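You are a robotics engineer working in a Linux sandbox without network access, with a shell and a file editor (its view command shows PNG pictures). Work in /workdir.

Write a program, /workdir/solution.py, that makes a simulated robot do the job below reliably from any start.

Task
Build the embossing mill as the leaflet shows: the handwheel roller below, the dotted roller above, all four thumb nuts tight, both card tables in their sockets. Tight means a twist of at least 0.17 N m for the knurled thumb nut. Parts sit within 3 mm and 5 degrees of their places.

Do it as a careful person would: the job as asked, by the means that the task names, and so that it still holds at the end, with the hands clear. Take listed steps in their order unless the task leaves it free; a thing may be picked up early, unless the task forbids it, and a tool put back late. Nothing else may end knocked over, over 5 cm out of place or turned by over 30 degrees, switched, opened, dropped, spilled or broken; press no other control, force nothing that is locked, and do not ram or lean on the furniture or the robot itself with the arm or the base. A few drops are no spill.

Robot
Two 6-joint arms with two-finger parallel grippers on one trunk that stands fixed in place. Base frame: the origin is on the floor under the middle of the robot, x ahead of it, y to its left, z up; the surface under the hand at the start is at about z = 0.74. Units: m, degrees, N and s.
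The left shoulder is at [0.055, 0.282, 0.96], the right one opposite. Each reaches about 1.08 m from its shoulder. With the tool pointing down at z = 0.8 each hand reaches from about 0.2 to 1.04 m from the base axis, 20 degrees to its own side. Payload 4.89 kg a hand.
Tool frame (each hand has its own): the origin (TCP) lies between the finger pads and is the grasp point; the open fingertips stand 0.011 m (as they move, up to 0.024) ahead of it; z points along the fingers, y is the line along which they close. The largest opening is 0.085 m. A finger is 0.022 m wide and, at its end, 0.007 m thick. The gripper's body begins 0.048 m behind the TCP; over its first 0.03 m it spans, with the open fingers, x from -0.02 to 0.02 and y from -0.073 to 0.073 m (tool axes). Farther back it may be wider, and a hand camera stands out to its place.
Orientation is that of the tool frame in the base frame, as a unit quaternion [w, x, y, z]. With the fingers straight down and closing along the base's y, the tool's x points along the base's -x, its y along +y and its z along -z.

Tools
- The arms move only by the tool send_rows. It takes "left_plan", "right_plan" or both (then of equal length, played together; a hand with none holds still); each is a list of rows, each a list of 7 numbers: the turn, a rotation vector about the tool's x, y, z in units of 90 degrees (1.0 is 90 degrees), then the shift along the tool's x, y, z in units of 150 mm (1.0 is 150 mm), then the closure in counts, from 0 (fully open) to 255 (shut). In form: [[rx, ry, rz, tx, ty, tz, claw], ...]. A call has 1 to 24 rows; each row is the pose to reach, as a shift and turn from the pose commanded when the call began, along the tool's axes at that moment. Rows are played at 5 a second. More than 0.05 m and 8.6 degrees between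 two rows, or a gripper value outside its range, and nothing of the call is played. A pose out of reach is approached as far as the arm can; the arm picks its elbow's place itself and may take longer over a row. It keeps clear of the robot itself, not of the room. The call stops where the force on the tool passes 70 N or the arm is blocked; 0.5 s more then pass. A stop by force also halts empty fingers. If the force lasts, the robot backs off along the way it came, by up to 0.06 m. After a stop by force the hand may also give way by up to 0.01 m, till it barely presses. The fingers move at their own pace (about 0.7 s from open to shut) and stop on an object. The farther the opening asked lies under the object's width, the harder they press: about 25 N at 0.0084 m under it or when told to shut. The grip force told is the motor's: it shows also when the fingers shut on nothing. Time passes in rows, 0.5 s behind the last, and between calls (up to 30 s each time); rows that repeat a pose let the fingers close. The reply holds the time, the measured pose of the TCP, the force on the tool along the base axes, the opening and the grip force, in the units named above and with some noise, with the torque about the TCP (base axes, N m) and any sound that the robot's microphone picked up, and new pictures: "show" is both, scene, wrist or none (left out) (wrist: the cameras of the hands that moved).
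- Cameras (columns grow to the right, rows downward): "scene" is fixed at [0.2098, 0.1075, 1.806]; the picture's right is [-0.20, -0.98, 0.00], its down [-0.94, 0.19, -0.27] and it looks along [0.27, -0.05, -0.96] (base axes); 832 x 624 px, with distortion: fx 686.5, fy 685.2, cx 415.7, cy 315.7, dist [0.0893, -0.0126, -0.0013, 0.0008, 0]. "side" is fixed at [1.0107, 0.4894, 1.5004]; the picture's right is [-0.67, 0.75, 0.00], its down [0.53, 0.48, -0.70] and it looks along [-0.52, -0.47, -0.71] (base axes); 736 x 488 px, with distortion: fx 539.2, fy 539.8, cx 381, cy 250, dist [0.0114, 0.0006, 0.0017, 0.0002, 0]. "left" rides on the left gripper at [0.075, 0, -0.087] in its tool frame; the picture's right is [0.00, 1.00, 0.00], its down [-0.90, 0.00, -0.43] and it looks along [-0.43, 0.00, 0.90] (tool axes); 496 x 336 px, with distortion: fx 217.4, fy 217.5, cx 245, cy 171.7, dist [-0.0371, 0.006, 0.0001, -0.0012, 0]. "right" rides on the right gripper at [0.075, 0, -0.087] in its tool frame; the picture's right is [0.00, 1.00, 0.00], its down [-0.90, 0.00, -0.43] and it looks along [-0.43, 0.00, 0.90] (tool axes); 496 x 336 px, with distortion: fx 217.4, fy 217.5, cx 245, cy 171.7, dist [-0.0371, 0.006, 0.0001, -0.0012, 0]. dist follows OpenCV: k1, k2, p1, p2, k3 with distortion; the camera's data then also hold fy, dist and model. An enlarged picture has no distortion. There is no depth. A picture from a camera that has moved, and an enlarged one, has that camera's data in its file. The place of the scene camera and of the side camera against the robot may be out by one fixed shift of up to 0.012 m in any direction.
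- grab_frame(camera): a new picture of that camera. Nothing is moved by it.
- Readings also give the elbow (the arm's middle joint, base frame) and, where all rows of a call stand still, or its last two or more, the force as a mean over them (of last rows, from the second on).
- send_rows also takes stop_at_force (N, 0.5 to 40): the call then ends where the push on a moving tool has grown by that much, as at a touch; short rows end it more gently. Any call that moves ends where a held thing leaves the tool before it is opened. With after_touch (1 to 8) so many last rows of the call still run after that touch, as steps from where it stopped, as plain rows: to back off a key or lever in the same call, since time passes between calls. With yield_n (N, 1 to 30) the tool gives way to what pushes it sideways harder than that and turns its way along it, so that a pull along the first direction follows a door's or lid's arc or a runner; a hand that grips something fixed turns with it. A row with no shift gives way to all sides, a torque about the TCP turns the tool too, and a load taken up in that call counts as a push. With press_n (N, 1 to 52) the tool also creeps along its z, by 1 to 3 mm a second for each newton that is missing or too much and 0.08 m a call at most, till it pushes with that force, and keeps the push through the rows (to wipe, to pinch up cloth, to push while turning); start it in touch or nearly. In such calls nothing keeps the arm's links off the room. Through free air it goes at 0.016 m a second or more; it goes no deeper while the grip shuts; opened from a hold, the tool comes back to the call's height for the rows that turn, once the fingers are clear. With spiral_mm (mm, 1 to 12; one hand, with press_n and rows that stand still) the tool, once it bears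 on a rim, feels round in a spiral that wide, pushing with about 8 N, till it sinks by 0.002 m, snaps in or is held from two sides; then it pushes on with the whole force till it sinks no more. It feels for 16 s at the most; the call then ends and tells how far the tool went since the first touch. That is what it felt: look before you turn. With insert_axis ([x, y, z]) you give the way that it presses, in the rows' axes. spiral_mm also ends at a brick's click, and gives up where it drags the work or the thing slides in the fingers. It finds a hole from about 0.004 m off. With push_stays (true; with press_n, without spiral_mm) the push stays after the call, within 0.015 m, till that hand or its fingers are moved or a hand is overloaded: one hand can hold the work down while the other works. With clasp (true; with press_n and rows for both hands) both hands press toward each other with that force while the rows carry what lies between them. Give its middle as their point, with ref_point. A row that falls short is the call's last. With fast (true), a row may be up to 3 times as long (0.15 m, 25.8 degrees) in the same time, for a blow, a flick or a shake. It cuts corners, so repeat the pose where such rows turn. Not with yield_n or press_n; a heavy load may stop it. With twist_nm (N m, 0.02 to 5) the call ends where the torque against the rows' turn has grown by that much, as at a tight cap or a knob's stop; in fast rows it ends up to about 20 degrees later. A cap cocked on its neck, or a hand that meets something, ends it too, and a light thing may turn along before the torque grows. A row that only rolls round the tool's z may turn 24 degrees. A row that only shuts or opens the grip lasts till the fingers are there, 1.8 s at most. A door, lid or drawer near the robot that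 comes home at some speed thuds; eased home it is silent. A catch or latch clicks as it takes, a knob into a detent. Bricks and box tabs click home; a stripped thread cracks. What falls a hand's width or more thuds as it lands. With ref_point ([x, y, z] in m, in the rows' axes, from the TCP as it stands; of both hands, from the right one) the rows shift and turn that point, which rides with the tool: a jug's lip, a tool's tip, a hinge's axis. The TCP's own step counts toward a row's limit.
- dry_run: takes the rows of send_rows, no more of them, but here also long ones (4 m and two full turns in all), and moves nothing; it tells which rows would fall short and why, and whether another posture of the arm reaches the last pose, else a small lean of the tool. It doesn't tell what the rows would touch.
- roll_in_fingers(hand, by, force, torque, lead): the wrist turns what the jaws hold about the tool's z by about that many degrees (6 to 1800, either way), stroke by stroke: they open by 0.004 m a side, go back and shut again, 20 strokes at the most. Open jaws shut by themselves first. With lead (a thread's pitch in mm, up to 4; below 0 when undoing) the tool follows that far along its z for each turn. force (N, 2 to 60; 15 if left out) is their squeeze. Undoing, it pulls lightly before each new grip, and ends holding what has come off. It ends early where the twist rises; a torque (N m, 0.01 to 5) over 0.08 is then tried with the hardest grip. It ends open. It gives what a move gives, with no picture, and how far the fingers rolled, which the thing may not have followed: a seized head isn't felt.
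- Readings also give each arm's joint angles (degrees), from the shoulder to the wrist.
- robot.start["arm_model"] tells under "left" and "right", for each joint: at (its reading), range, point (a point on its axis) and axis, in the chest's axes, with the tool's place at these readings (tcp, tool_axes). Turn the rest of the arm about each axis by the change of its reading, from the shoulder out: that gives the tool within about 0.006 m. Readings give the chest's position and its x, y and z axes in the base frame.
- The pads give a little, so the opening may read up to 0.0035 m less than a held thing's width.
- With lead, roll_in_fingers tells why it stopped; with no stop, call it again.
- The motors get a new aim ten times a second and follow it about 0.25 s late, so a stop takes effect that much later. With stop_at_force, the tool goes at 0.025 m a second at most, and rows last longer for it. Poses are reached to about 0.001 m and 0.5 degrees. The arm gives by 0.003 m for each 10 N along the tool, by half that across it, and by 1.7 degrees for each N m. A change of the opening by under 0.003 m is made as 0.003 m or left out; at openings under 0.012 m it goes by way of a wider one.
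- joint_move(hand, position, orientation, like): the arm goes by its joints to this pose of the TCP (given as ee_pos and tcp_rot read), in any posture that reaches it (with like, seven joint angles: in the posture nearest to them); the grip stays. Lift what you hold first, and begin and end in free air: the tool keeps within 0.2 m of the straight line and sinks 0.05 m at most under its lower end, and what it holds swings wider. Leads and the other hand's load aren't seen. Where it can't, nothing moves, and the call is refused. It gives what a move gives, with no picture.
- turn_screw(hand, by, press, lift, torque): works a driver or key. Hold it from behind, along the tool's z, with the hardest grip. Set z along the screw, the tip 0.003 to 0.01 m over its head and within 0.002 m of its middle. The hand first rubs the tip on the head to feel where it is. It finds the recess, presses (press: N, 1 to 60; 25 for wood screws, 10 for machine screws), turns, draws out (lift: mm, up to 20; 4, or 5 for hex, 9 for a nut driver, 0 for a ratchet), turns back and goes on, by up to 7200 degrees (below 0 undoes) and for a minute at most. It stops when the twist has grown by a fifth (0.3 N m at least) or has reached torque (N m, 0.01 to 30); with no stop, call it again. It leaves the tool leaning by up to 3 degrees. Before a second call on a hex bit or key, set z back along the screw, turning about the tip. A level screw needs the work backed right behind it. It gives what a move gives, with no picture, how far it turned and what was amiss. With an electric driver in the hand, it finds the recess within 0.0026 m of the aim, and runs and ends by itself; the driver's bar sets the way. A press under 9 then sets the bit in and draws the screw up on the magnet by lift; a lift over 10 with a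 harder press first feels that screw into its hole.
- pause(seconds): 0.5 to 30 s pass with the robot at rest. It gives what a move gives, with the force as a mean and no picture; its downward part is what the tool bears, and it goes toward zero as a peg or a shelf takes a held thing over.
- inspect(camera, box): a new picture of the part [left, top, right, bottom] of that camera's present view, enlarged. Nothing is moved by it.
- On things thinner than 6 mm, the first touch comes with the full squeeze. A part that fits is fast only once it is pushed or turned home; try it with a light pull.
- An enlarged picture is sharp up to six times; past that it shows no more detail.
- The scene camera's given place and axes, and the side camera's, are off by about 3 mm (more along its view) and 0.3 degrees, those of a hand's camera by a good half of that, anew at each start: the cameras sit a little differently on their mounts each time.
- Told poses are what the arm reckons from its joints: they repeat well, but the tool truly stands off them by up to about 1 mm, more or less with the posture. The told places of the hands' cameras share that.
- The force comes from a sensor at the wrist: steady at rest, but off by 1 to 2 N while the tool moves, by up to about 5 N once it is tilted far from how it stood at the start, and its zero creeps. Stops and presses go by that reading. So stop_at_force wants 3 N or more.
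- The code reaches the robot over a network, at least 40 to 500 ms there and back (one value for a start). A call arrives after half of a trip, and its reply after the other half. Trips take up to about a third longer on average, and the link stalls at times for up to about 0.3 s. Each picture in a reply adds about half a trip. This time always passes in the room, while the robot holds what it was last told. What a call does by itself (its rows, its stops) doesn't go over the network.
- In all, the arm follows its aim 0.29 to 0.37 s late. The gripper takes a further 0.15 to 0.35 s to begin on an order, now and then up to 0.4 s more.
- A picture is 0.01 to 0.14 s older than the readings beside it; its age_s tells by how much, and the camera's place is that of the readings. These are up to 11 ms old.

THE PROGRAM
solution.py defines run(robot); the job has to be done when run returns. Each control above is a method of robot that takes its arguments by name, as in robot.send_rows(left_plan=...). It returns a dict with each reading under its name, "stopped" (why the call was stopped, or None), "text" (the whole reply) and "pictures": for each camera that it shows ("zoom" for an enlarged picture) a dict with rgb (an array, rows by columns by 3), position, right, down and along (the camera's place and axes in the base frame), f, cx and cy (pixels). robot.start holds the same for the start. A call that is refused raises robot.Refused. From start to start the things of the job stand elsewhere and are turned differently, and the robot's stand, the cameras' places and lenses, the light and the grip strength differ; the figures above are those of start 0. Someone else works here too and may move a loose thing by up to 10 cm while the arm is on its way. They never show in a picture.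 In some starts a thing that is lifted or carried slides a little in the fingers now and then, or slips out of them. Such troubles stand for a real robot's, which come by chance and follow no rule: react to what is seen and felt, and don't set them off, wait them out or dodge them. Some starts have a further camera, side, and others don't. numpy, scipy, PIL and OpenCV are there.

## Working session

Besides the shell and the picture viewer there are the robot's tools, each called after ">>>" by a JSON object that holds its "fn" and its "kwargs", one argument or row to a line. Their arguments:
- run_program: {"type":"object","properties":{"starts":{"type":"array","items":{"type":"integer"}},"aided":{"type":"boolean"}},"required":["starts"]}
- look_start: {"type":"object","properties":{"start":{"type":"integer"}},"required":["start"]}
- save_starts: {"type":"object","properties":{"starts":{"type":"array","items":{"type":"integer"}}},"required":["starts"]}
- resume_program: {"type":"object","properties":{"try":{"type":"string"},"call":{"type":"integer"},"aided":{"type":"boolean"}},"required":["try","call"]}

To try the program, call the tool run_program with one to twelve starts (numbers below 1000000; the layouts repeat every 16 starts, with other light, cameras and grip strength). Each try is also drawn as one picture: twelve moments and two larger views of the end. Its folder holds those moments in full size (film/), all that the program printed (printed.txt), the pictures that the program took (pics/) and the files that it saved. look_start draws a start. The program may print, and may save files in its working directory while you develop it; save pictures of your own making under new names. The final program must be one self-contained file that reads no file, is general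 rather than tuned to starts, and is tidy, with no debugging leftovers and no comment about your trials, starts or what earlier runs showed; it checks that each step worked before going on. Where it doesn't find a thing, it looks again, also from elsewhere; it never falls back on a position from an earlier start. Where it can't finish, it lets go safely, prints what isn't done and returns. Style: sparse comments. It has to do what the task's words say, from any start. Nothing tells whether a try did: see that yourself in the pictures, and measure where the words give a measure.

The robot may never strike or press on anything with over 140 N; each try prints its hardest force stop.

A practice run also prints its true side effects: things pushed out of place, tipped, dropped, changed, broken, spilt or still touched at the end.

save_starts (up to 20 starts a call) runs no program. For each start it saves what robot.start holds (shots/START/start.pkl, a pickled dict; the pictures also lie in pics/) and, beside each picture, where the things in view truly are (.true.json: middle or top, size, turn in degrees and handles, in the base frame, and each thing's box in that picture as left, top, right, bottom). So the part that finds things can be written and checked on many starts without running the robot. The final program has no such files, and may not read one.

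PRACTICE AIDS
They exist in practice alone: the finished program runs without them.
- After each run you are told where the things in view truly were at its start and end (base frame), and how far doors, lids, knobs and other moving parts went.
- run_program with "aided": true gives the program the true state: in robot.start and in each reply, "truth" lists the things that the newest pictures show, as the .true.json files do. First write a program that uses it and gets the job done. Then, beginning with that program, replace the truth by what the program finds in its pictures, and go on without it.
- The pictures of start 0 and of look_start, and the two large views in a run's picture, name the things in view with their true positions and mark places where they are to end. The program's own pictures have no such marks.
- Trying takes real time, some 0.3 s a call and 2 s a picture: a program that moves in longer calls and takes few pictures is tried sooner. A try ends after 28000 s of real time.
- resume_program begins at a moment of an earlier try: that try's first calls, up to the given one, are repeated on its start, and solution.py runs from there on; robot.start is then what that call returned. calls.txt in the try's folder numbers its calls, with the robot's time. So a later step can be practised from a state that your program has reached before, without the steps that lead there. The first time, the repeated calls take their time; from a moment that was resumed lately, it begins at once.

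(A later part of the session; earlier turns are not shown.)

```bash
cd /workdir && cat src/d_find.py
```

```text
# ---------------------------------------------------------------- finding parts

Part = namedtuple("Part", "kind at score")
SURE, CLEAR = 0.37, 0.44
LEDGES = (0.018, 0.038, 0.058, 0.08)
SPOKES = np.array([turn(EZ, a) @ EX for a in range(0, 360, 2)])


class Site:
    """The board, the base on it, and the parts that are built in."""

    def __init__(self, board, drift=np.eye(4), built=()):
        self.board, self.base, self.floor = board, board @ drift, board[2, 3]
        self.solids = [(BASE, self.base), (CRADLES, board)] + [(kind.shape, self.base @ slot) for kind, slot in built]

    def covers(self, parts=()):
        return [(shape, at, 0.5 * MM) for shape, at in self.solids + [(p.kind.shape, p.at) for p in parts]]

    def over_ground(self, points):
        """How high the points stand over the table top, the board and its cradles."""
        local = apply(inv(self.board), points)
        return local[:, 2] - CRADLES.height(local, BOARD.height(local, -9 * MM))

    def distances(self, points, others):
        """How far the points are from the ground, from each solid and from each of the other parts."""
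        return [self.over_ground(points)] + [s.distance(apply(inv(at), points)) for s, at, _ in self.covers(others)]

    def possible(self, part, others=()):
        """Whether a part can lie like this: on the table, short of the leaflet, and not inside anything."""
        x, y, _ = apply(inv(self.board), part.at[:3, 3])
        depths = self.distances(apply(part.at, 0.75 * part.kind.skin[::5]), others)
        return x > -0.27 and (x < 0.15 or abs(y) > 0.27) and all((d < -1.5 * MM).mean() < 0.1 for d in depths)

    def bears(self, part, others):
        """Whether anything is near enough to a part to hold it up."""
        return np.min(self.distances(apply(part.at, part.kind.skin), others)) < 5 * MM


def overhead(views, lo, hi, scale):
    """Joins views taken from one place into one that looks straight down, and tells which pixels they fill."""
    eye, size = views[0].eye, np.ceil((hi - lo)[:2] * scale).astype(int)
    level = np.array([[1 / scale, 0, lo[0]], [0, -1 / scale, hi[1]], [0, 0, lo[2]], [0, 0, 1]])
    total = np.full((size[1], size[0], 4), 1e-6, np.float32)
    for view in views:
        u, v = (np.minimum(np.arange(n), np.arange(n)[::-1]) for n in view.size)
        share = np.clip(np.minimum.outer(v, u), 1e-2, 80)[..., None] ** 2
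        blurred = cv2.GaussianBlur(np.float32(view.rgb), (0, 0), max(0.4 * view.f / (eye[2] - lo[2]) / scale, 0.3))
        lens = np.array([[view.f, 0, view.centre[0]], [0, view.f, view.centre[1]], [0, 0, 1]])
        warp = lens @ inv(view.pose)[:3] @ level
        total += cv2.warpPerspective(np.float32(np.dstack([blurred * share, share])), warp, size,
                                     flags=cv2.INTER_LINEAR | cv2.WARP_INVERSE_MAP, borderMode=cv2.BORDER_REPLICATE)
    camera = dict(position=eye, right=EX, down=-EY, along=-EZ, f=(eye[2] - lo[2]) * scale,
                  cx=(eye[0] - lo[0]) * scale + 0.5, cy=(hi[1] - eye[1]) * scale + 0.5)
    rgb = np.dstack([cv2.convertScaleAbs(total[..., k] / total[..., 3]) for k in range(3)])
    return View(dict(camera, rgb=rgb)), total[..., 3] > 4


def likeness(log, colour):
    """How well pixels, given as logarithms, agree with a colour."""
    red, green, blue = np.moveaxis(log, -1, 0)
    tint = np.hypot(red - green - colour.red_over_green, green - blue - colour.green_over_blue) / colour.tolerance
    shade = (green - np.clip(green, colour.darkest, colour.brightest)) / 0.2
    return np.exp(-0.5 * (tint ** 4 + shade ** 2))


def colour_match(views, kind, at):
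    pixels = [v.project(apply(at, kind.skin)) for v in views]
    shown = np.concatenate([likeness(v.sample(p[None])[0], kind.colour)[v.holds(p)] for v, p in zip(views, pixels)])
    return min(shown.sum() / (0.55 * max(len(shown), 1)), 1.0)


class Finder:
    """Slides the outlines of the parts over an overhead view, their middles from lo to hi."""
    SCALE, CELL, RIM = 2000, 3, 80

    def __init__(self, views, site, lo, hi):
        self.site, rim = site, self.RIM * self.CELL / self.SCALE
        self.top, self.filled = overhead(views, lo - (rim, rim, 0), hi + rim, self.SCALE)
        self.cells, self.busy = (slice(None, None, self.CELL),) * 2, np.zeros(self.filled.shape, np.float32)
        maps = np.array([self.contrast(*steps) for steps in self.slopes()])
        self.maps = maps - 0.4 * maps.mean(0)
        self.busy = cv2.dilate(np.clip(self.busy / 0.3 - 0.2, 0, 1), np.ones((3, 3)))

    def slopes(self):
        """For eight directions: how steeply the colour changes along each, and across it."""
        def slope(a):
            kernel = np.outer((1, 2, 1), (-1, 0, 1)) / 4
            kernel = kernel * np.cos(a) + kernel.T * np.sin(a)
            return np.sqrt(sum(cv2.filter2D(self.top.log[..., k], -1, kernel) ** 2 for k in range(3))) * self.filled

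        return ((slope(a), slope(a + np.pi / 2)) for a in np.arange(8) * np.pi / 8)

    def contrast(self, step, other):
        np.maximum(self.busy, step, out=self.busy)
        step -= np.maximum(1.3 * other, cv2.morphologyEx(step, cv2.MORPH_OPEN, np.ones((7, 7)))) + 0.015
        step[step < 0] = 0
        return cv2.GaussianBlur(cv2.dilate(step / (step + 0.05), np.ones((5, 5))), (0, 0), 1.5)[self.cells].copy()

    def silhouette(self, shape, at):
        mask, pixels = np.zeros(self.filled.shape, np.uint8), self.top.project(apply(at, shape.skin))
        mask[tuple(np.rint(pixels[self.top.holds(pixels)]).astype(int).T[::-1])] = 1
        return cv2.dilate(mask, cv2.getStructuringElement(cv2.MORPH_ELLIPSE, (11, 11)))

    def erase(self, shape, at, edges=True):
        """Takes a known thing out of the clutter, and out of the edges."""
        left = 1 - self.silhouette(shape, at)
        self.busy *= left
        if edges:
            self.maps *= left[self.cells]

    def spot(self, pixel, z):
        ray = self.top.pose[:3, :3] @ np.r_[(pixel - self.top.centre) / self.top.f, 1]
        return self.top.eye + ray * (z - self.top.eye[2]) / ray[2]

    def slide(self, kind, rot, lift, corner, size, colour):
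        """The score of one stance at each cell of a tile."""
        middle = (corner + size / 2) * self.CELL
        at = pose(self.spot(middle, self.site.floor + lift - (kind.skin @ rot[2]).min()), rot)
        outline = Outline(self.top, kind.shape, at, clip=False)
        some = np.searchsorted(np.cumsum(outline.weights), (np.arange(48) + 0.5) / 48 * outline.weights.sum())
        normals = outline.normals[some] @ (1, 1j)
        order = np.argsort((normals ** 2 / np.sum(normals ** 2 + 1e-6)).real)
        maps = [self.maps[k] for k in np.rint(np.angle(normals[order]) * 8 / np.pi).astype(int) % 8]
        edges = outline.pixels[some[order]]
        inside = self.top.project(apply(at, 0.85 * kind.skin[np.linspace(0, len(kind.skin) - 1, 14).astype(int)]))

        def mean(images, pixels):
            cells = corner + np.clip(np.rint((pixels - middle) / self.CELL), -self.RIM, self.RIM).astype(int)
            return np.maximum(sum(m[v:v + size[1], u:u + size[0]] for m, (u, v) in zip(images, cells)), 0) / len(cells)

        crosswise, lengthwise = mean(maps[:16], edges[:16]), mean(maps[16:], edges[16:])
        return np.sqrt(crosswise * lengthwise) * np.minimum(mean([colour] * 14, inside) / 0.55, 1)

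    def guesses(self, kind, rests, lifts=(0,)):
        """Rough poses, the likeliest first: on the ground, or so high above the board."""
        colour = np.float32(likeness(self.top.log[self.cells], kind.colour) * self.filled[self.cells])
        cells, found = np.array(colour.shape[::-1]) - 2 * self.RIM, []
        count = np.ceil(cells / (160 * (self.top.eye[2] - self.site.floor) + 30)).astype(int)
        size = cells // count
        for corner, rest, lift in itertools.product(self.RIM + np.argwhere(np.ones(count)) * size, rests, lifts):
            if colour[corner[1]:, corner[0]:][:size[1], :size[0]].sum() < 20:
                continue
            stances = kind.stances(self.site.board[:3, :3] @ rest)
            scores = np.array([self.slide(kind, rot, lift, corner, size, colour) for rot in stances])
            best = scores.max(0) * (1 if rest is kind.rests[0] else 0.92)
            for v, u in np.argwhere((best >= ndimage.maximum_filter(best, 9)) & (best > 0.12)):
                found.append((best[v, u], (corner + (u, v)) * self.CELL, stances[scores[:, v, u].argmax()], lift))
        for score, pixel, rot, lift in sorted(found, key=lambda f: -f[0]):
            at = pose(self.spot(pixel, self.site.floor + lift - (kind.skin @ rot[2]).min()), rot)
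            yield Part(kind, at if lift else self.grounded(kind, at), score)

    def grounded(self, kind, at):
        """The pose, moved along the line of sight till the part rests on the ground."""
        z = at[2, 3] - np.percentile(self.site.over_ground(apply(at, kind.skin)), 2)
        return pose(self.spot(self.top.project(at[:3, 3]), z), at[:3, :3])

    def clutter(self, part):
        """How much contrast lies in a ring round the part."""
        inside = self.silhouette(part.kind.shape, part.at)
        ring = cv2.dilate(inside, np.ones((25, 25))) > cv2.dilate(inside, np.ones((5, 5)))
        return self.busy[ring].mean() if ring.any() else 1.0


def refit(views, kind, at, basis, covers=()):
    """The best pose near a guess. A turn about a round part's own axis doesn't show."""
    if kind.axis is not None:
        basis = np.vstack([basis[:3], basis[3:] - np.outer(at[:3, kind.axis], at[:3, kind.axis] @ basis[3:])])
    at = polish(views, kind.shape, search(views, kind.shape, at, basis, covers), basis, covers)
    return Part(kind, at, support(views, kind.shape, at, covers)[0] * colour_match(views, kind, at))


def settled(views, kind, place, covers):
    """The best pose for a part that was set on a place: snug on it, or else high or cocked."""
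    snug = refit(views, kind, place, freedom((0.5, 0.5, 1), 0.4), covers)
    high = [refit(views, kind, shifted(place, EZ * 3 * MM), freedom((2, 2, 4), (5, 5, 2)), covers) for _ in range(3)]
    return max(high + [snug], key=lambda f: f.score)


def distinct(guesses, count, each):
    """The first guesses, but only a few of those that lie in one place."""
    taken = []
    for guess in guesses:
        if sum(gap(guess.at, t.at) < 0.8 * guess.kind.shape.size for t in taken) < each:
            taken.append(guess)
        if len(taken) == count:
            break
    return taken


def doubted(part, doubts):
    return sum(p.score for p in doubts if p.kind is part.kind and gap(p.at, part.at) < 0.03)


def gather(finders, wanted, doubts):
    """The best parts that the finders show, as many of each kind as are wanted, large kinds first."""
    def rated(finder, guess):
        kind, covers = guess.kind, site.covers(sure)
        fit = refit([finder.top], kind, guess.at, freedom((1.5, 1.5, 0.5), (3, 3, 2)), covers)
        shown, whole = (Outline(finder.top, kind.shape, fit.at, c).weights.sum() for c in (covers, ()))
        aside = BOARD.distance(apply(inv(site.board), fit.at[None, :3, 3]) * (1, 1, 0))[0]
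        score = 0.4 * fit.score * min(shown / (0.7 * whole + 1), 1) + 0.6 * (guess.score - finder.clutter(fit))
        return Part(kind, finder.grounded(kind, fit.at), score - min(aside, 0.05) - doubted(fit, doubts))

    sure, unsure, site = [], [], finders[0].site
    for finder, (shape, at) in itertools.product(finders, site.solids):
        finder.erase(shape, at, edges=shape is not CRADLES)
    for kind in sorted(wanted, key=lambda k: -k.shape.size):
        fits, taken = [], []
        for finder in finders:
            # The ends of a roller lie against the cradles, so those edges stay till the rollers are found.
            finder.erase(CRADLES, site.board, edges=kind.axis != 1)
            guesses = (g for g in finder.guesses(kind, kind.rests) if site.possible(g, sure))
            count = 3 * wanted[kind] + 6 + 3 * sum(p.kind is kind for p in doubts)
            fits += [rated(finder, guess) for guess in distinct(guesses, count, 2)]
        for fit in sorted(fits, key=lambda f: -f.score):
            if len(taken) < wanted[kind] and site.possible(fit, sure + taken):
                taken.append(fit)
        for part in taken:
            (sure if part.score > SURE else unsure).append(part)
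            for finder in finders if part.score > SURE else ():
                finder.erase(kind.shape, part.at)
    return sure + [p for p in unsure if site.possible(p, [s for s in sure if s.score > CLEAR])]


def knurled(views, at):
    """How well stripes show on the side of a nut, where a view faces it."""
    side = apply(at, (10.8 * SPOKES[:, None] + np.outer(np.linspace(-1, 4, 6), EZ)) * MM)
    striped = [1.0] * 8
    for view in views:
        pixels = view.project(side)
        profile = view.sample(pixels).mean(1)
        step = np.linalg.norm(np.roll(profile, 1, 0) - np.roll(profile, -1, 0), axis=1)
        faces = (SPOKES @ at[:3, :3].T @ unit(view.eye - at[:3, 3]) > 0.6) & view.holds(pixels).all(1)
        striped += list(ndimage.maximum_filter1d(step > 0.1, 7, mode="wrap")[faces])
    return min(np.mean(striped) / 0.7, 1.0)


def right_way_up(views, at):
    """How well the face of a nut that is in view looks the part: the top is plain, the underside has a collar."""
    right = [0.8] * 8
    for view in views:
        facing = at[:3, 2] @ unit(view.eye - at[:3, 3])
        if abs(facing) > 0.6:
            face = apply(at, (SPOKES[:, None] * np.linspace(5, 9.2, 8)[:, None] + np.sign(facing) * 6.5 * EZ) * MM)
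            rays = ndimage.uniform_filter1d(view.sample(view.project(face)), 7, axis=0, mode="wrap")
            right += list((np.linalg.norm(rays[:, 2:] - rays[:, :-2], axis=2).max(1) > 0.06) == (facing < 0))
    return min(np.mean(right) / 0.8, 1.2)


def evenly_shown(edges):
    """The share of the edges that show, marked down where those across the main direction show less."""
    weights = np.concatenate([e.weights for e in edges])
    found = np.concatenate([e.matches(0.3 * MM)[1] for e in edges])
    doubled = np.concatenate([e.normals @ (1, 1j) for e in edges]) ** 2
    order = np.argsort((doubled * np.conj(weights @ doubled)).real)
    crosswise = order[np.cumsum(weights[order]) < 0.3 * weights.sum() + 1]
    share = np.average(found, weights=weights)
    return min(share, np.sqrt(share * np.average(found[crosswise], weights=weights[crosswise])))


def agreed(views, part, covers):
    """The part, scored by how its edges of every direction show from each side, and the weight of all evidence."""
    shape, shares, seen, whole = part.kind.shape, [], 0, 0
    for _, side in itertools.groupby(views, lambda v: tuple(v.eye.round(2))):
        side = list(side)
        edges = seen_edges(side, shape, part.at, MM, covers)
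        amount = sum(e.weights.sum() for e in edges)
        seen, whole = seen + amount, whole + Outline(side[0], shape, part.at, clip=False).weights.sum()
        shares += [(amount, evenly_shown(edges))] if edges else []
    shares = [share for amount, share in shares if amount >= 0.2 * seen] + [0]
    score = (max(shares) + 2 * sorted(shares)[-2:][0]) / 3 * min(seen / (0.5 * whole + 1), 1)
    score *= colour_match(views, part.kind, part.at)
    score *= knurled(views, part.at) * right_way_up(views, part.at) if part.kind is NUT else 1
    return part._replace(score=score), (score - 0.3 + 0.02 * part.at[2, 2]) * seen if score > SURE else score - 1


def identify(views, site, kind, near, span, others, hints=()):
    """The exact pose of a part whose middle lies within span of a point, from close views."""
    def fitted(at, *spread):
        return refit(views, kind, at, freedom(*spread), covers)

    def ranked(fits):
        weighed = [agreed(views, f, covers) for f in fits if site.possible(f) and site.bears(f, others)]
        return [part for part, _ in sorted(weighed, key=lambda w: -w[1])]

    covers, flip = site.covers(others), pose(EZ * 3 * MM * (kind is NUT), turn(EX, 180))
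    finder = Finder([v for v in views if gap(v.pose, views[0].pose) < 5 * MM], site, near - span, near + span)
    best = ranked([fitted(at, (1, 1, 2), 1) for at in hints])
    for rests, lifts, enough in ((kind.rests, [0], 0.5), (kind.leans, [0], CLEAR), (kind.leans, LEDGES, 0)):
        guesses = distinct((g for g in finder.guesses(kind, rests, lifts) if site.possible(g)), 8 + 4 * len(lifts), 6)
        fits = ranked(fitted(g.at, (2, 2, 5), (6, 6, 3)) for g in guesses)[:4]
        fits = ranked(fits + [fitted(f.at, (1.5, 1.5, 3), (7, 7, 2)) for f in fits])
        best = ranked(best[:1] + fits[:1] + [fitted(f.at @ flip, 1, 2) for f in fits[:1]])
        if best and best[0].score > enough:
            break
    if not best:
        return Part(kind, pose(near), 0.0)
    best, face = best[0], np.round(best[0].at[2, :3])
    if kind.axis != 1 and between(best.at[2, :3], face) < 6:
        level = fitted(pose(best.at[:3, 3], swing(best.at[:3, :3] @ face, EZ) @ best.at[:3, :3]), 0.5, (0, 0, 0.4))
        best = best._replace(at=level.at) if level.score > 0.9 * best.score else best
    return best._replace(at=kind.squared(best.at))
```

```bash
cd /workdir && cat src/a_geom.py src/b_models.py
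```

```text
"""Builds the embossing mill: finds each part by its edges, sets it in place and checks it."""
import functools
import itertools
from collections import namedtuple

import cv2
import numpy as np
from scipy import ndimage
from scipy.linalg import block_diag
from scipy.spatial.distance import cdist
from scipy.spatial.transform import Rotation

MM = 1e-3
EX, EY, EZ = np.eye(3)
HANDS = ("left", "right")
RNG = np.random.default_rng(0)
DOWN = np.diag([-1.0, 1.0, -1.0])
WIDEST, HAND_LENGTH, WRIST_AHEAD, WRIST_ASIDE = 0.085, 0.242, 0.1, 0.133


# ---------------------------------------------------------------- poses (4 x 4, metres)

def unit(v):
    v = np.asarray(v, float)
    return v / np.maximum(np.linalg.norm(v, axis=-1, keepdims=True), 1e-12)


def turn(axis, degrees):
    return Rotation.from_rotvec(unit(axis) * np.radians(degrees)).as_matrix()


def pose(p=(0, 0, 0), rot=None):
    out = np.eye(4)
    out[:3, 3] = p
    if rot is not None:
        out[:3, :3] = rot
    return out


def inv(t):
    return pose(-t[:3, :3].T @ t[:3, 3], t[:3, :3].T)


def apply(t, points):
    return np.asarray(points) @ t[:3, :3].T + t[:3, 3]


def shifted(t, by):
    return pose(t[:3, 3] + by, t[:3, :3])


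def nudged(t, delta):
    """The pose shifted by delta[:3] and turned about its own origin by the vector delta[3:]."""
    return pose(t[:3, 3] + delta[:3], Rotation.from_rotvec(delta[3:]).as_matrix() @ t[:3, :3])


def rotvec(a, b):
    return Rotation.from_matrix(b[:3, :3] @ a[:3, :3].T).as_rotvec()


def angle(a, b):
    return np.degrees(np.linalg.norm(rotvec(a, b)))


def gap(a, b):
    return np.linalg.norm(a[:3, 3] - b[:3, 3])


def between(u, v):
    return np.degrees(np.arccos(np.clip(unit(u) @ unit(v), -1, 1)))


def swing(u, v):
    """The smallest turn that takes direction u to direction v."""
    axis = np.cross(u, v)
    if np.linalg.norm(axis) < 1e-9:
        axis = np.cross(u, EX if abs(u[0]) < 0.9 else EY)
    return turn(axis, between(u, v))


def heading(v):
    return np.degrees(np.arctan2(v[1], v[0]))


def box(middle, half):
    return middle + np.array(list(itertools.product((-1, 1), repeat=3))) * half


# ---------------------------------------------------------------- shapes (given in mm)

class Shape:
    """Boxes and rods that fill a part, and the edges that a camera sees on it."""

    def __init__(self, size):
        self.size = size * MM
        self.boxes, self.rods, self.rounds = [], [], []
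        self.points, self.tangents = np.zeros((0, 3)), np.zeros((0, 3))
        self.weights = np.zeros(0)

    def add(self, points, tangents, weight):
        self.points = np.vstack([self.points, points * MM])
        self.tangents = np.vstack([self.tangents, np.broadcast_to(tangents, points.shape)])
        self.weights = np.r_[self.weights, np.full(len(points), weight)]

    def line(self, a, b, step=3.0, weight=1.0):
        a, b = np.array(a, float), np.array(b, float)
        n = max(1, int(np.linalg.norm(b - a) / step))
        self.add(a + np.outer((np.arange(n) + 0.5) / n, b - a), unit(b - a), weight)

    def arc(self, centre, u, v, radius, degrees=360, n=16, weight=1.0):
        a = np.radians(degrees) * (np.arange(n)[:, None] + 0.5) / n
        self.add(centre + radius * (np.cos(a) * u + np.sin(a) * v), np.cos(a) * v - np.sin(a) * u, weight)

    def frame(self, lo, hi, z, inset=0.0, step=3.0, weight=1.0):
        for x in (lo[0], hi[0]):
            self.line((x, lo[1] + inset, z), (x, hi[1] - inset, z), step, weight)
        for y in (lo[1], hi[1]):
            self.line((lo[0] + inset, y, z), (hi[0] - inset, y, z), step, weight)

    def box(self, lo, hi, edges=True, step=3.0):
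        lo, hi = np.minimum(lo, hi).astype(float), np.maximum(lo, hi).astype(float)
        self.boxes.append(((lo + hi) / 2 * MM, (hi - lo) / 2 * MM))
        if edges:
            self.frame(lo, hi, lo[2], step=step)
            self.frame(lo, hi, hi[2], step=step)
            for x, y in itertools.product((lo[0], hi[0]), (lo[1], hi[1])):
                self.line((x, y, lo[2]), (x, y, hi[2]), step)

    def rod(self, centre, axis, half, radius, step=3.0, weight=1.0):
        centre = np.array(centre, float)
        self.rods.append((centre * MM, axis, half * MM, radius * MM))
        n = max(2, int(2 * half / step))
        along = np.outer((np.arange(n) + 0.5) / n * 2 * half - half, np.eye(3)[axis])
        if weight:
            self.rounds.append(((centre + along) * MM, np.eye(3)[axis], radius * MM, weight))

    def outline(self, eye):
        """Edge points, tangents and weights, with the silhouettes of the rods as seen from eye."""
        points, tangents, weights = [self.points], [self.tangents], [self.weights]
        for spine, axis, radius, weight in self.rounds:
            out = eye - spine[0]
            out -= axis * (out @ axis)
            c = min(radius / max(np.linalg.norm(out), 1e-6), 1.0)
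            for side in (-1, 1):
                points.append(spine + radius * (c * unit(out) + side * np.sqrt(1 - c * c) * np.cross(axis, unit(out))))
                tangents.append(np.broadcast_to(axis, spine.shape))
                weights.append(np.full(len(spine), weight))
        return np.vstack(points), np.vstack(tangents), np.concatenate(weights)

    def hides(self, eye, points, grow):
        """Which points lie behind or inside this shape (grown by so much), seen from eye."""
        ray = points - eye
        ray = np.where(np.abs(ray) < 1e-9, 1e-9, ray)
        hidden = np.zeros(len(points), bool)
        for centre, half in self.boxes:
            a, b = (centre - half - grow - eye) / ray, (centre + half + grow - eye) / ray
            near, far = np.minimum(a, b).max(1), np.maximum(a, b).min(1)
            hidden |= (near < far) & (near < 1) & (far > 0)
        for centre, axis, half, radius in self.rods:
            across = [k for k in range(3) if k != axis]
            o, d = (eye - centre)[across], ray[:, across]
            dd, od = (d * d).sum(1), d @ o
            root = np.sqrt(np.maximum(od * od - dd * (o @ o - (radius + grow) ** 2), 0))
            a, b = [(centre[axis] + s * (half + grow) - eye[axis]) / ray[:, axis] for s in (-1, 1)]
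            near = np.maximum((-od - root) / dd, np.minimum(a, b))
            far = np.minimum((-od + root) / dd, np.maximum(a, b))
            hidden |= (near < far) & (near < 1) & (far > 0)
        return hidden

    def distance(self, points):
        """Signed distance of points from the shape."""
        best = np.full(len(points), np.inf)
        offsets = [np.abs(points - centre) - half for centre, half in self.boxes]
        for centre, axis, half, radius in self.rods:
            d = points - centre
            offsets.append(np.c_[np.abs(d[:, axis]) - half, np.linalg.norm(np.delete(d, axis, 1), axis=1) - radius])
        for q in offsets:
            best = np.minimum(best, np.linalg.norm(np.maximum(q, 0), axis=1) + np.minimum(q.max(1), 0))
        return best

    def height(self, points, floor):
        """The top of the boxes over each point, or the floor."""
        top = np.zeros(len(points)) + floor
        for centre, half in self.boxes:
            over = (np.abs(points[:, :2] - centre[:2]) < half[:2]).all(1)
            top[over] = np.maximum(top[over], centre[2] + half[2])
        return top

    def skin(self):
        return self.dotted(4 * MM)

    def dotted(self, step):
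        """Points spread over the surface."""
        def spread(half):
            return np.linspace(-half, half, int(np.ceil(2 * half / step)) + 1)

        out = []
        for centre, half in self.boxes:
            grid = np.stack(np.meshgrid(*[spread(h) for h in half]), -1).reshape(-1, 3)
            out.append(centre + grid[(np.abs(grid) > half - 1e-9).any(1)])
        for centre, axis, half, radius in self.rods:
            a = np.linspace(0, 2 * np.pi, 4 * int(np.ceil(1.6 * radius / step)), endpoint=False)
            ring = np.insert(radius * np.c_[np.cos(a), np.sin(a)], axis, 0, 1)
            out += [centre + ring + s * np.eye(3)[axis] for s in spread(half)]
        return np.vstack(out)


def block_shape(height, grooves):
    s, h = Shape(40), height / 2
    s.box((-39, -10, -h), (39, 10, h), edges=False)
    for face, end in itertools.product((-1, 1), repeat=2):
        z, groove = face * h, 5.1 if face in grooves else 0
        s.line((39 * end, -10, z), (39 * end, 10, z), 2)
        s.line((39 * end, 10 * face, -h), (39 * end, 10 * face, h))
        s.arc((28 * end, 0, z), EX, EY, 3.4)
        for k in (-1, 1):
            s.line((groove * k, 10 * end, z), (39 * k, 10 * end, z))
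        if groove:
            s.line((groove * end, -10, z), (groove * end, 10, z), 1.5)
            s.arc((0, 10 * end, z), EX, -face * EZ, groove, 180, 10)
    return s


def roller_shape(wheel):
    s = Shape(90)
    s.rod((0, 0, 0), 1, 58.4, 13)
    for k in (-1, 1):
        end = 98 if wheel and k < 0 else 82
        s.arc((0, 58.4 * k, 0), EX, EZ, 13, n=28)
        s.arc((0, 59.4 * k, 0), EX, EZ, 12, n=28)
        s.rod((0, k * (59.4 + end) / 2, 0), 1, (end - 59.4) / 2, 5)
        s.arc((0, end * k, 0), EX, EZ, 4.8)
        if wheel:
            s.arc((0, -106 + 7.5 * k, 0), EX, EZ, 21.8, n=36)
    if wheel:
        s.rod((0, -106, 0), 1, 6.5, 22.6)
    return s


def nut_shape():
    s = Shape(11)
    s.rod((0, 0, 1.5), 2, 4.4, 11.1, 1.5)
    s.rod((0, 0, 1.5), 2, 5, 10.6, weight=0)
    s.rod((0, 0, -5), 2, 1.5, 7, 1.5)
    for z, radius, n in ((6.5, 10.7, 40), (-2.9, 11.1, 40), (-6.5, 7, 24), (6.5, 3.9, 24), (-6.5, 3.5, 20)):
        s.arc((0, 0, z), EX, EY, radius, n=n)
    return s


def table_shape():
    s = Shape(56)
    s.box((-12, -30, -23.5), (12, 30, 5.5))
    s.box((-25, -56, 5.5), (25, 56, 9.5))
    for k in (-1, 1):
        s.box((-25, 52 * k, 9.5), (25, 56 * k, 23.5), step=2.5)
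    return s


def base_shape():
    s = Shape(90)
    s.box((-62, -86, 0), (62, 86, 18), edges=False)
    s.box((-64, -88, 2), (64, 88, 16), edges=False)
    for k, z in itertools.product((-1, 1), (2, 16)):
        s.rod((62 * k, 0, z), 1, 84, 2, 5, 0.5)
        s.rod((0, 86 * k, z), 0, 60, 2, 5, 0.5)
    for e in (-1, 1):
        x = 42 * e
        s.frame((x - 12.5, -30.5), (x + 12.5, 30.5), 28, 1, 2.5)
        s.frame((x - 16.5, -34.5), (x + 16.5, 34.5), 28, 3, 2.5)
        for k in (-1, 1):
            s.box((x + 12.5 * k, -34.5, 18), (x + 16.5 * k, 34.5, 28), edges=False)
            s.box((x - 12.5, 30.5 * k, 18), (x + 12.5, 34.5 * k, 28), edges=False)
            s.rod((28 * e, 70 * k, 48), 2, 30, 2.9)
            s.rod((28 * e, 70 * k, 85.5), 2, 7.5, 3.0, 1.5)
            s.arc((28 * e, 70 * k, 94), EX, EY, 2.1, n=8)
    return s


def fingertip(width):
    """How far the fingertips stand ahead of the TCP at this opening."""
    return np.sqrt((57.15 * MM) ** 2 - (width / 2 - 5.5 * MM) ** 2) - 32.5 * MM


@functools.lru_cache(64)
def gripper_shape(width, camera=False):
    s, w, tip = Shape(100), width / MM / 2, fingertip(width) / MM
    for k in (-1, 1):
        s.box((-11, w * k, tip - 38), (11, (w + 7) * k, tip), edges=False)
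        s.box((-8, (w + 7) * k, tip - 40), (8, (w + 13) * k, tip - 7), edges=False)
        s.box((-14, w * k, tip - 58), (14, (w + 33) * k, tip - 40), edges=False)
        s.box((-19, 0.4 * w * k, -92), (19, (62 + w / 4) * k, tip - 58), edges=False)
    s.box((-19, -40, -100), (19, 40, -47), edges=False)
    s.box((-56, -17, -123), (-30, 17, -84), edges=False)
    if camera:
        s.box((30, -17, -120), (93, 17, -83), edges=False)
    s.rod((0, 0, -150), 2, 50, 39, weight=0)
    return s


def board_shape():
    s = Shape(400)
    s.box((-225, -380, -9), (105, 380, 0), edges=False)
    return s


def cradles_shape():
    s = Shape(200)
    for y, k in itertools.product((-183, -47, 47, 183), (-1, 1)):
        s.box((-145, y - 6, 0), (-145 + 16 * k, y + 6, 20), edges=False)
        s.box((-145 + 6 * k, y - 6, 20), (-145 + 16 * k, y + 6, 30), edges=False)
    return s


# ---------------------------------------------------------------- the kinds of part

Grasp = namedtuple("Grasp", "at width cost")
Colour = namedtuple("Colour", "red_over_green green_over_blue darkest brightest tolerance")
OCHRE, RED = Colour(0.25, 0.63, 4.0, 5.4, 0.23), Colour(0.8, -0.07, 3.8, 5.1, 0.25)
STEEL, SLATE = Colour(-0.05, -0.06, 4.1, 4.9, 0.145), Colour(-0.01, -0.02, 3.5, 4.6, 0.14)
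SILVER, CREAM = Colour(0.02, 0.0, 4.3, 5.5, 0.19), Colour(0.04, 0.11, 4.7, 5.7, 0.15)
GREEN = Colour(-0.35, 0.11, 4.3, 5.7, 0.185)


def grasps_at(point, axis, width, depths, asides=(0,)):
    """Tool poses in a part's frame that close on a point along an axis, from all round it."""
    first, width = EX if abs(axis[2]) > 0.9 else EZ, width * MM
    for a, sign in itertools.product(np.arange(0, 360, 7.5), (1, -1)):
        y, z = sign * axis, turn(axis, a) @ first
        centred = pose(np.array(point) * MM - z * fingertip(width), np.c_[np.cross(y, z), y, z])
        for depth, aside in itertools.product(depths, asides):
            cost = 0.2 * np.linalg.norm(point) + (max(depths) - depth) * (1 + 0.2 * abs(aside)) + 0.05 * aside ** 2
            yield Grasp(centred @ pose((aside * MM, 0, depth * MM)), width, cost)


class Kind:
    """A kind of part: its looks, the ways it can lie, its grips, and its places on the base (mm)."""

    def __init__(self, name, shape, colour, rests, twins, grips, slots, entry, axis=None, push=10, rise=0):
        self.name, self.shape, self.skin, self.colour, self.rests = name, shape, shape.skin, colour, rests
        self.axis, self.push, self.entry, self.rise = axis, push, entry * MM, rise * MM
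        self.twins = [pose(rot=t) for t in twins]
        self.slots = [pose(np.array(s) * MM) for s in slots]
        self.grasps = [g for grip in grips for g in grasps_at(*grip)]

    def leans(self):
        """Ways to lean on something that look different, some 20 degrees apart."""
        if self.axis is not None:
            return [turn(EX, a) for a in (range(-30, 31, 10) if self.axis == 1 else range(0, 181, 20))]
        ups = [turn(EZ, 137.5 * i) @ (np.sqrt(1 - z * z), 0, z) for i, z in enumerate(np.linspace(-0.99, 0.99, 80))]
        return [swing(up, EZ) for up in ups if np.argmax([apply(t, up) @ (1, 0, 1) for t in self.twins]) == 0]

    def squared(self, at):
        """The same pose, with a round part spun about its axis till its x is level and its z points up."""
        if self.axis is None or abs(at[2, self.axis]) > 0.9999:
            return at
        axis = at[:3, self.axis]
        x = unit(np.cross(axis, EZ))
        y = axis if self.axis == 1 else np.cross(axis, x)
        return pose(at[:3, 3], np.c_[x, y, np.cross(x, y)])

    def sits(self, at, place, rise=0.0):
        """Whether a part at this pose is on a place, or up to so much above it."""
        turns = [angle(at, place @ t) if self.axis is None else between(at[:3, self.axis], (place @ t)[:3, self.axis])
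                 for t in self.twins]
        nearest = shifted(place, EZ * np.clip(at[2, 3] - place[2, 3], 0, rise))
        return min(turns) < (12 if self.rise else 4) and gap(at, nearest) < 2.7 * MM

    def stances(self, rest):
        """The turns about the vertical of one way to lie that look different."""
        own = [rest @ t[:3, :3] @ rest.T for t in self.twins]
        period = 360 / sum(t[2, 2] > 0.999 for t in own)
        n = int(np.ceil(np.radians(period) * self.shape.size / (4.5 * MM)))
        return [turn(EZ, period * i / n) @ rest for i in range(n)]


def make_kinds():
    """The kinds in the order of the leaflet. A grip is: point, closing axis, width, fingertip depths, side steps."""
    same, half = np.eye(3), [np.eye(3), turn(EZ, 180)]
    lying = [same, turn(EX, 90), turn(EY, 90), turn(EX, 180)]

    def block(name, height, grooves, colour, z):
        depths = (6, 3, 0, -2)
        grips = [((x, 0, 0), EY, 20, depths) for x in (0, -14, 14, -28, 28)]
        grips += [((0, 0, 0), EX, 78, depths)] + [((x, 0, 0), EZ, height, depths) for x in (-16, 16)]
        both = len(grooves) == 2
        return Kind(name, block_shape(height, grooves), colour, lying[:3] if both else lying,
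                    half + [turn(EX, 180), turn(EY, 180)] * both, grips, [(0, 70, z), (0, -70, z)], 94 - z + height / 2)

    def roller(name, wheel, colour, z):
        grips = [((0, y - 10 * wheel, 0), EX, 26, (8, 6, 4)) for y in (0, -15, 15, -30, 30)]
        twins = [same] if wheel else half
        return Kind(name, roller_shape(wheel), colour, [same], twins, grips, [(0, 0, z)], 13, axis=1)

    spins = [turn(EZ, a) for a in range(0, 360, 15)]
    nut = Kind("thumb nut", nut_shape(), SILVER, [same] + [turn(EX, a) for a in (40, 90, 180)], spins,
               [((0, 0, 1.5), t[:, 1], 21.8, (5, 3.5, 2, 0.5), (0, -4, 4, -8, 8)) for t in spins[:12]],
               [(x, y, 86.5) for x in (-28, 28) for y in (70, -70)], 8, axis=2, rise=6)
    table = Kind("card table", table_shape(), CREAM,
                 [same] + [turn(EX, a) for a in (13, 45, 90)] + [turn(EY, a) for a in (20, 65, 90, 180)], half,
                 [((x, y, 17), EY, 4.5, (6, 4, 2, 0)) for x in (-14, 14) for y in (-54, 54)]
                 + [((0, y, 7.5), EX, 50, (8,)) for y in (0, -25, 25)]
                 + [((0, 0, -12), EX, 24, (6, 2)), ((0, 0, -12), EY, 60, (6, 2))],
                 [(-42, 0, 41.5), (42, 0, 41.5)], 10, push=5)
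    return [block("lower block", 20, (1,), OCHRE, 28), roller("handwheel roller", True, STEEL, 38),
            block("spacer block", 26, (-1, 1), SLATE, 51), roller("dotted roller", False, OCHRE, 64),
            block("bearing cap", 16, (-1,), RED, 72), nut, table]


BASE, BOARD, CRADLES, KINDS = base_shape(), board_shape(), cradles_shape(), make_kinds()
NUT, TABLE = KINDS[-2:]
```

```bash
cd /workdir && cat brief.sh; cat tmp/dev.py | head -120; ls runs | tail -12; cut -c1-170 runs/022_start252/log.txt | head -90
```

```text
# brief.sh RUN FROM TO : the log without moves and survey lists
awk -v a=${2:-0} -v b=${3:-99999} '$1>=a && $1<=b' runs/${1/_/_start}/log.txt | grep -v " - send\| - dry\|feel_load\| aim \|drift\| held \[\|TROUBLE fit_one\| = examine\|  plan \|clear_hand\| lower \|= seen_in\| fit_one\|     <" | sed 's/  */ /g' | cut -c1-${4:-170}


# ================================================================ DEV
import pickle, sys, time, traceback
np.set_printoptions(precision=1, suppress=True, linewidth=220)
DEV = dict(log=None, job=None, rec=None, depth=0)


def log(*a):
    rec = DEV['rec']
    print(f"{len(rec.calls):4d} {rec.clock:6.0f} " + ' ' * DEV['depth'], *a, file=DEV['log'], flush=True)


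def show(t):
    job = DEV['job']
    base = job.arm.board if job.arm.board is not None else np.eye(4)
    t = inv(base) @ t
    return f"{t[:3, 3] * 1000} z{t[:3, 2] * 57.3} h{heading(t[:3, 1]):.1f}"


def brief(v):
    if isinstance(v, Part): return f"<{v.kind.name} {show(v.at)} s{v.score:.2f}>"
    if isinstance(v, Plan): return f"<cost {v.cost:.0f} w{v.grasp.width * 1000:.0f}/{(v.opening or 0) * 1000:.0f} at{v.grasp.at[:3, 3] * 1000} tilt{tilt(v.goal @ v.grasp.at):.0f} goal {show(v.goal)}>"
    if isinstance(v, (Kind, Arm)): return v.name
    if isinstance(v, np.ndarray) and v.shape == (4, 4): return show(v) if v[2, 3] > 0.5 else f"{v[:3, 3] * 1000}"
    if isinstance(v, (float, np.floating)): return f"{v:.4f}"
    if isinstance(v, (bool, int, str, np.bool_)) or v is None: return str(v)
    return '.'


class Rec:
    def __init__(self, robot):
        self.r, self.start, self.Refused, self.calls, self.clock = robot, robot.start, robot.Refused, [], 0

    def __getattr__(self, name):
        def call(**kw):
            try:
                o = getattr(self.r, name)(**kw)
            except self.Refused as e:
                self.calls.append((name, kw, str(e)))
                log('REFUSED', name, str(e)[:300])
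                raise
            slim = dict(o)
            slim['pictures'] = {k: {a: b for a, b in p.items() if a != 'rgb'} for k, p in o.get('pictures', {}).items()}
            self.calls.append((name, kw, slim))
            self.clock = o.get('clock', self.clock)
            if name == 'dry_run':
                if 'fall short' in o['text']: log('- dry', o['text'][:130])
            elif name not in ('inspect', 'grab_frame'):
                h = kw.get('hand') or ('left' if 'left_plan' in kw else 'right' if 'right_plan' in kw else DEV['job'].arm.name)
                at = pose(o[h + '_ee_pos'], Rotation.from_quat(np.roll(o[h + '_tcp_rot'], -1)).as_matrix())
                opts = {k: v for k, v in kw.items() if not k.endswith('plan') and k not in ('hand', 'insert_axis')}
                extra = [l for l in o['text'].split('\n') if not l.startswith(('clock', 'left_', 'right_', 'chest ', 'left joints', 'right joints')) and l != o['stopped']]
                log('-', name[:4], h[0], len(kw.get(h + '_plan', [])), opts or '', show(at), f"w{o[h + '_width'] * 1000:.1f} g{o[h + '_finger_force']:.0f}",
                    np.array(o[h + '_force']), (o['stopped'] or '')[:90], *[l[:250] for l in extra])
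            return o
        return call


def traced(owner, name):
    f = getattr(owner, name)

    def g(self, *a, **kw):
        log(name, *map(brief, a))
        DEV['depth'] += 1
        t0 = time.process_time()
        try:
            out = f(self, *a, **kw)
        except Trouble as e:
            log('TROUBLE', name, e)
            raise
        except Exception:
            traceback.print_exc(file=DEV['log'])
            raise
        finally:
            DEV['depth'] -= 1
        if out is not None or name == 'plan':
            log('=', name, brief(out), f"cpu {time.process_time() - t0:.1f}")
        if name == 'survey':
            for p in self.loose: log('   ', brief(p))
        if name == 'begin':
            for arm in self.arms: log('   base', arm.board[:3, 3] * 1000, round(heading(arm.board[:3, 0]), 2), 'mount', arm.mount[:3, 3] * 1000)
        if name == 'aim':
            log('   drift', self.drift[:2, 3] * 1000, round(heading(self.drift[:3, 0]), 2), DEV.get('sup'))
        if name == 'feel_load':
            log('   held', self.arm.load.held[:3, 3] * 1000, np.degrees(Rotation.from_matrix(self.arm.load.held[:3, :3]).as_rotvec()))
        return out
    setattr(owner, name, g)


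for _n in [n for n in vars(Job) if n in ('begin survey examine pick feel_load aim lower insert lay_down seen_in_place tighten fit_one '
                                          'clear_hand search search_mill move_aside set_down_free').split()]:
    traced(Job, _n)
traced(Room, 'plan')
_refit, _init, _run, _print = refit, Job.__init__, run, print


def refit(views, kind, at, *a, **kw):
    out, who = _refit(views, kind, at, *a, **kw), sys._getframe(1).f_code.co_name
    if who == '<genexpr>' or who == '<listcomp>': who = sys._getframe(2).f_code.co_name
    if who not in ('identify', 'fitted', 'gather', 'examine', 'rated'):
        log('  fit', who, f"s{out.score:.2f} d{(out.at[:3, 3] - at[:3, 3]) * 1000} a{angle(at, out.at):.1f}")
    return out


def _job_init(self, robot):
    _init(self, robot)
    DEV['job'] = self


Job.__init__ = _job_init


def run(robot):
    DEV['log'], DEV['rec'] = DEV['log'] or open('log.txt', 'w'), Rec(robot)
    try:
        _run(DEV['rec'])
    except (Exception, Abort):
        traceback.print_exc(file=DEV['log'])
        print(traceback.format_exc()[-500:])
021_start244
021_start245
021_start246
021_start247
022_start241
022_start248
022_start250
022_start251
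022_start252
022_start253
022_start254
022_start255
   0      0  begin
   3      4   - send l 9  [232.6 518.4 350.6] z[ -0.   -0.2 -57.3] h89.6 w85.3 g0 [0.  0.  0.6] 
   5      8   - send r 15  [  5.1  55.2 188.8] z[ -1.1 -11.9 -56. ] h174.7 w85.3 g0 [ 1.  -0.2 -0.5] 
   8     11   - send r 7  [ -4.1 -52.9 189.5] z[  2.7  26.9 -50.5] h174.5 w85.3 g0 [ 0.1 -0.5  0.3] 
  11     16   - send r 17  [-65.7  -0.3 184.6] z[ 31.   -0.3 -48.2] h89.5 w85.3 g0 [ 0.7  1.3 -1.6] 
  14     21   - send r 14  [ -5.5  52.7 188.7] z[  2.3 -26.7 -50.6] h4.7 w85.3 g0 [ 0.7  1.1 -0.9] 
  17     24   - send r 6  [  3.9 -55.  189.1] z[ -1.   11.7 -56.1] h4.6 w85.3 g0 [ 0.3 -0.4  0. ] 
  19     28   - send r 13  [ 227.3 -381.8  349.6] z[ -0.1   0.2 -57.3] h89.8 w85.3 g0 [-0.1  0.2  0. ] 
  21     33   - send l 17  [  4.8 -54.  186. ] z[ -1.  12. -56.] h4.5 w85.3 g0 [-0.7  0.1  0.7] 
  24     36   - send l 7  [ -4.3  51.9 190.1] z[  2.4 -26.7 -50.6] h4.8 w85.3 g0 [1.4 0.2 0.5] 
  27     41   - send l 16  [-65.8   1.  183. ] z[ 31.   -0.3 -48.2] h89.5 w85.3 g0 [ 0.2 -0.3  0.8] 
  30     45   - send l 13  [ -5.6 -52.5 189.6] z[  2.9  26.9 -50.5] h174.3 w85.3 g0 [-1.7  0.6  0.9] 
  33     48   - send l 7  [  5.7  54.5 188.7] z[ -1.1 -12.  -56. ] h174.6 w85.3 g0 [-0.1 -0.3  0.5] 
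  35     54   - send l 15  [228.  520.3 350.2] z[ -0.3   0.2 -57.3] h89.9 w85.3 g0 [-0.7  1.   0.4] 
  35     54     base [531.9  39.9 749.1] 0.09 mount [-0.   0.6 -1. ]
  35     54     base [531.7  41.1 748.6] 0.1 mount [-0.7 -0.3  1.2]
  35     54  survey
  45     86   - send l 14  [ -8.6  99.1 370.9] z[-11.8  -0.  -56.1] h90.1 w85.3 g0 [-0.1  0.9  0.4] 
  51     90   - send l 8  [ -8.4 350.3 369.6] z[-12.   -0.1 -56. ] h89.6 w85.3 g0 [ 0.  -0.3  1.3] 
  56     95   - send l 9  [228.9 520.6 349.8] z[ -0.1  -0.  -57.3] h89.9 w85.3 g0 [-0.7  0.1  0.9] 
  58     98   - send r 11  [ -10.1 -102.   370.6] z[-11.9   0.3 -56.1] h90.0 w85.3 g0 [ 0.8 -0.7  0.2] 
  64    103   - send r 8  [ -11.1 -351.9  372.7] z[-12.   -0.1 -56. ] h89.9 w85.3 g0 [ 0.4 -0.3  0.2] 
  68    103      <handwheel roller [-203.8  141.5   16.9] z[ 0.  -2.4 57.3] h-89.8 s0.43>
  68    103      <dotted roller [-145.3  115.2   22.4] z[ 0.  -1.1 57.3] h90.4 s0.57>
  68    103      <card table [-204.6 -196.3   24. ] z[-3.8 -6.6 56.8] h136.1 s0.66>
  68    103      <card table [ 68.9 311.2  24. ] z[-1.3  3.1 57.2] h-117.3 s0.63>
  68    103      <lower block [ 39.3 165.6  10.4] z[-0.3 -0.7 57.3] h-178.1 s0.68>
  68    103      <lower block [ -71.5 -222.8   10.8] z[-0.  -1.4 57.3] h174.0 s0.66>
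  68    103      <spacer block [ -17.  -228.4   13. ] z[-0.   0.  57.3] h-153.8 s0.69>
  68    103      <spacer block [-257.5  -57.5    1.7] z[57.1  4.6 -0.7] h-54.1 s0.47>
  68    103      <bearing cap [-30.6 200.1   9. ] z[-1.6 -0.4 57.3] h89.6 s0.66>
  68    103      <bearing cap [ -96.2 -323.6    9.4] z[-1.9 -1.9 57.2] h103.7 s0.60>
  68    103      <thumb nut [-101.9  190.1    7.1] z[  5.2 -10.7  56.1] h89.6 s0.59>
  68    103      <thumb nut [-144.6  -82.3    7. ] z[-10.2  -9.4  55.6] h90.9 s0.59>
  68    103      <thumb nut [ 103.  -277.1    6.2] z[ 0.8  4.2 57.1] h90.0 s0.48>
  68    103      <thumb nut [-87.6 297.2   6.6] z[ 2.9  0.6 57.2] h90.0 s0.48>
  69    137  - send r 8  [ 228.  -381.2  351. ] z[ -0.2  -0.1 -57.3] h89.6 w85.3 g0 [-0.1 -0.1  0.2] 
  69    137  examine <thumb nut [-87.8 298.3   6.1] z[ 3.   0.6 57.2] h90.0 s0.48>
  71    140   - send l 11  [-18.9 297.3 148.8] z[-16.6   0.  -54.8] h90.0 w85.3 g0 [-0.5  0.3  1.3] 
  73    143   - send l 6  [-114.   297.9  162.7] z[ 17.7  -0.  -54.5] h89.9 w85.3 g0 [0.5 0.  0.3] 
  74    143     identified <thumb nut [-85.5 296.    7.1] z[ 2.8  1.3 57.2] h25.4 s0.56>
  74    143  = examine <thumb nut [-85.5 296.    7.1] z[ 2.8  1.3 57.2] h25.4 s0.56> cpu 1.3
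  74    143  plan thumb nut [-85.5 296.    7.1] z[ 2.8  1.3 57.2] h25.4 . .
  75    143  = plan <cost 125 w22/38 at[ -0.  -13.   20.2] tilt45 goal [-20.  300.   15.1] z[ 0.1 57.3 -0. ] h-174.8> cpu 5.6
  75    143  pick <thumb nut [-85.5 296.    7.1] z[ 2.8  1.3 57.2] h25.4 s0.56> <cost 125 w22/38 at[ -0.  -13.   20.2] tilt45 goal [-20.  300.   15.1] z[ 0.1 57.3 -0. ] h
  76    158   - send l 20  [-107.1  288.5  142.8] z[ 26.8   8.3 -49.9] h11.3 w85.3 g0 [-0.5 -0.4  0.3] 
  77    161   - send l 11  [-123.2  278.3  122.7] z[ 34.6  16.4 -42.7] h-64.5 w85.3 g0 [-0.2 -0.3 -0.1] 
  78    163   - send l 3  [-123.1  278.5  119.1] z[ 34.6  16.4 -42.7] h-64.5 w38.3 g0 [-1.1  0.   0.4]  left hand out of reach, approached as far as the arm can: row 1 (r
  78    163   TROUBLE pick the left arm fell short
  78    163  clear_hand
  78    163  survey
  79    165   - send l 2  [-123.   278.6  131.6] z[ 34.5  16.3 -42.7] h-64.5 w38.3 g0 [-0.9 -0.9 -0.6] 
  80    170   - send l 20  [158.7 470.6 307. ] z[  7.5   3.8 -56.7] h62.2 w38.3 g0 [-1.  -0.4 -0.3] 
  81    172   - send l 6  [228.4 519.  350.2] z[ -0.   -0.  -57.3] h90.0 w38.3 g0 [-0.4 -0.1 -0.1] 
  91    199   - send l 14  [-10.2 100.5 370.1] z[-11.9   0.2 -56.1] h89.9 w85.3 g0 [-0.6  0.2  0.5] 
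  97    203   - send l 8  [ -8.4 349.8 370. ] z[-12.2  -0.2 -56. ] h89.8 w85.3 g0 [-0.5  0.2  0.4] 
 102    208   - send l 9  [229.3 520.1 351. ] z[ -0.    0.1 -57.3] h89.8 w85.3 g0 [-0.6 -0.6 -0.4] 
 104    211   - send r 11  [ -11.  -102.5  369.9] z[-11.5  -0.1 -56.1] h90.1 w85.3 g0 [ 0.4 -0.6  0. ] 
 110    215   - send r 8  [ -10.2 -352.5  371. ] z[-12.2   0.2 -56. ] h90.1 w85.3 g0 [ 0.3 -0.2  0.5] 
 114    215      <handwheel roller [-203.8  141.6   16.8] z[ 0.  -2.4 57.2] h-89.8 s0.43>
 114    215      <dotted roller [-145.3  115.2   22.3] z[ 0.  -1.1 57.3] h90.4 s0.57>
 114    215      <card table [-204.6 -196.3   24. ] z[-3.9 -6.7 56.8] h136.1 s0.66>
 114    215      <card table [ 68.  315.4  23.6] z[-0.7  0.2 57.3] h-116.5 s0.62>
 114    215      <lower block [ 39.3 165.6  10.5] z[-0.3 -0.8 57.3] h-178.0 s0.67>
 114    215      <lower block [ -71.5 -222.8   10.9] z[-0.1 -1.5 57.3] h174.0 s0.67>
 114    215      <spacer block [ -17.  -228.3   13. ] z[ 0.1  0.1 57.3] h-153.8 s0.69>
 114    215      <spacer block [-257.6  -57.4    1.6] z[57.1  4.7 -0.5] h-59.0 s0.48>
 114    215      <bearing cap [-30.6 200.1   9.1] z[-1.7 -0.4 57.3] h89.6 s0.66>
 114    215      <bearing cap [ -96.3 -323.4    9.4] z[-1.9 -2.  57.2] h103.7 s0.59>
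 114    215      <thumb nut [-102.2  190.3    7. ] z[  4.2 -11.7  55.9] h89.6 s0.61>
 114    215      <thumb nut [-144.6  -82.3    7. ] z[-10.3  -9.6  55.5] h90.5 s0.60>
 114    215      <thumb nut [ 102.8 -276.7    6.4] z[ 2.5  0.1 57.2] h90.0 s0.50>
 114    215      <thumb nut [-87.5 297.1   6.7] z[ 3.6  0.1 57.2] h90.0 s0.48>
 114    215  examine <lower block [ -71.5 -222.8   10.9] z[-0.1 -1.5 57.3] h174.0 s0.67>
 116    250   - send r 8  [  -3.  -224.2  153.4] z[-16.5  -0.2 -54.9] h89.6 w85.3 g0 [ 0.7 -0.9  0.7] 
 118    252   - send r 6  [ -97.5 -223.7  167.8] z[ 17.5   0.3 -54.5] h90.0 w85.3 g0 [ 0.6  0.6 -0.9] 
 119    252     identified <lower block [ -72.5 -219.7   10.4] z[ 0.  -0.  57.3] h173.4 s0.76>
 119    252  = examine <lower block [ -72.5 -219.7   10.4] z[ 0.  -0.  57.3] h173.4 s0.76> cpu 4.3
 119    252  plan lower block [ -72.5 -219.7   10.4] z[ 0.  -0.  57.3] h173.4 . .
 120    252  = plan <cost 2 w78/85 at[0.  0.  7.8] tilt0 goal [   4. -113.   14.] z[-0.   0.  57.3] h90.0> cpu 1.1
 120    252  pick <lower block [ -72.5 -219.7   10.4] z[ 0.  -0.  57.3] h173.4 s0.76> <cost 2 w78/85 at[0.  0.  7.8] tilt0 goal [   4. -113.   14.] z[-0.   0.  57.3] h90.
 121    260   - send r 4  [ -72.8 -219.7  117.8] z[ -0.1   0.1 -57.3] h83.5 w85.3 g0 [ 0.5 -0.2 -0.3] 
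 122    262   - send r 3  [ -72.  -220.3   63.7] z[  0.1  -0.2 -57.3] h83.3 w85.3 g0 [ 0.2 -0.1  0. ] 
 123    262     fit pick s0.83 d[ 0.2 -0.1  0.7] a0.0
 124    265   - send r 10 {'stop_at_force': 6} [ -72.6 -219.6   19. ] z[  0.1  -0.2 -57.3] h83.3 w85.3 g0 [ 0.2 -0.5  0.1] 
 125    267   - send r 1  [ -72.7 -219.7   19. ] z[  0.1  -0.1 -57.3] h83.7 w78.0 g30 [-0.3 -0.1  0. ] 
 126    269   - send r 5 {'stop_at_force': 18} [ -72.7 -218.9   33.8] z[  0.1  -0.2 -57.3] h83.7 w78.0 g30 [ 0.1 -0.2 -2.3] 
 127    271  - send r 5  [ -72.6 -219.6  125.5] z[  0.1  -0.2 -57.3] h83.7 w78.0 g30 [ 0.3 -0.3 -3.1] 
 128    274  - send r 12  [   4.4 -112.9  124.5] z[ -0.    0.2 -57.3] h-0.3 w78.0 g30 [ 0.1 -0.6 -2.7] 
 128    274  feel_load
```

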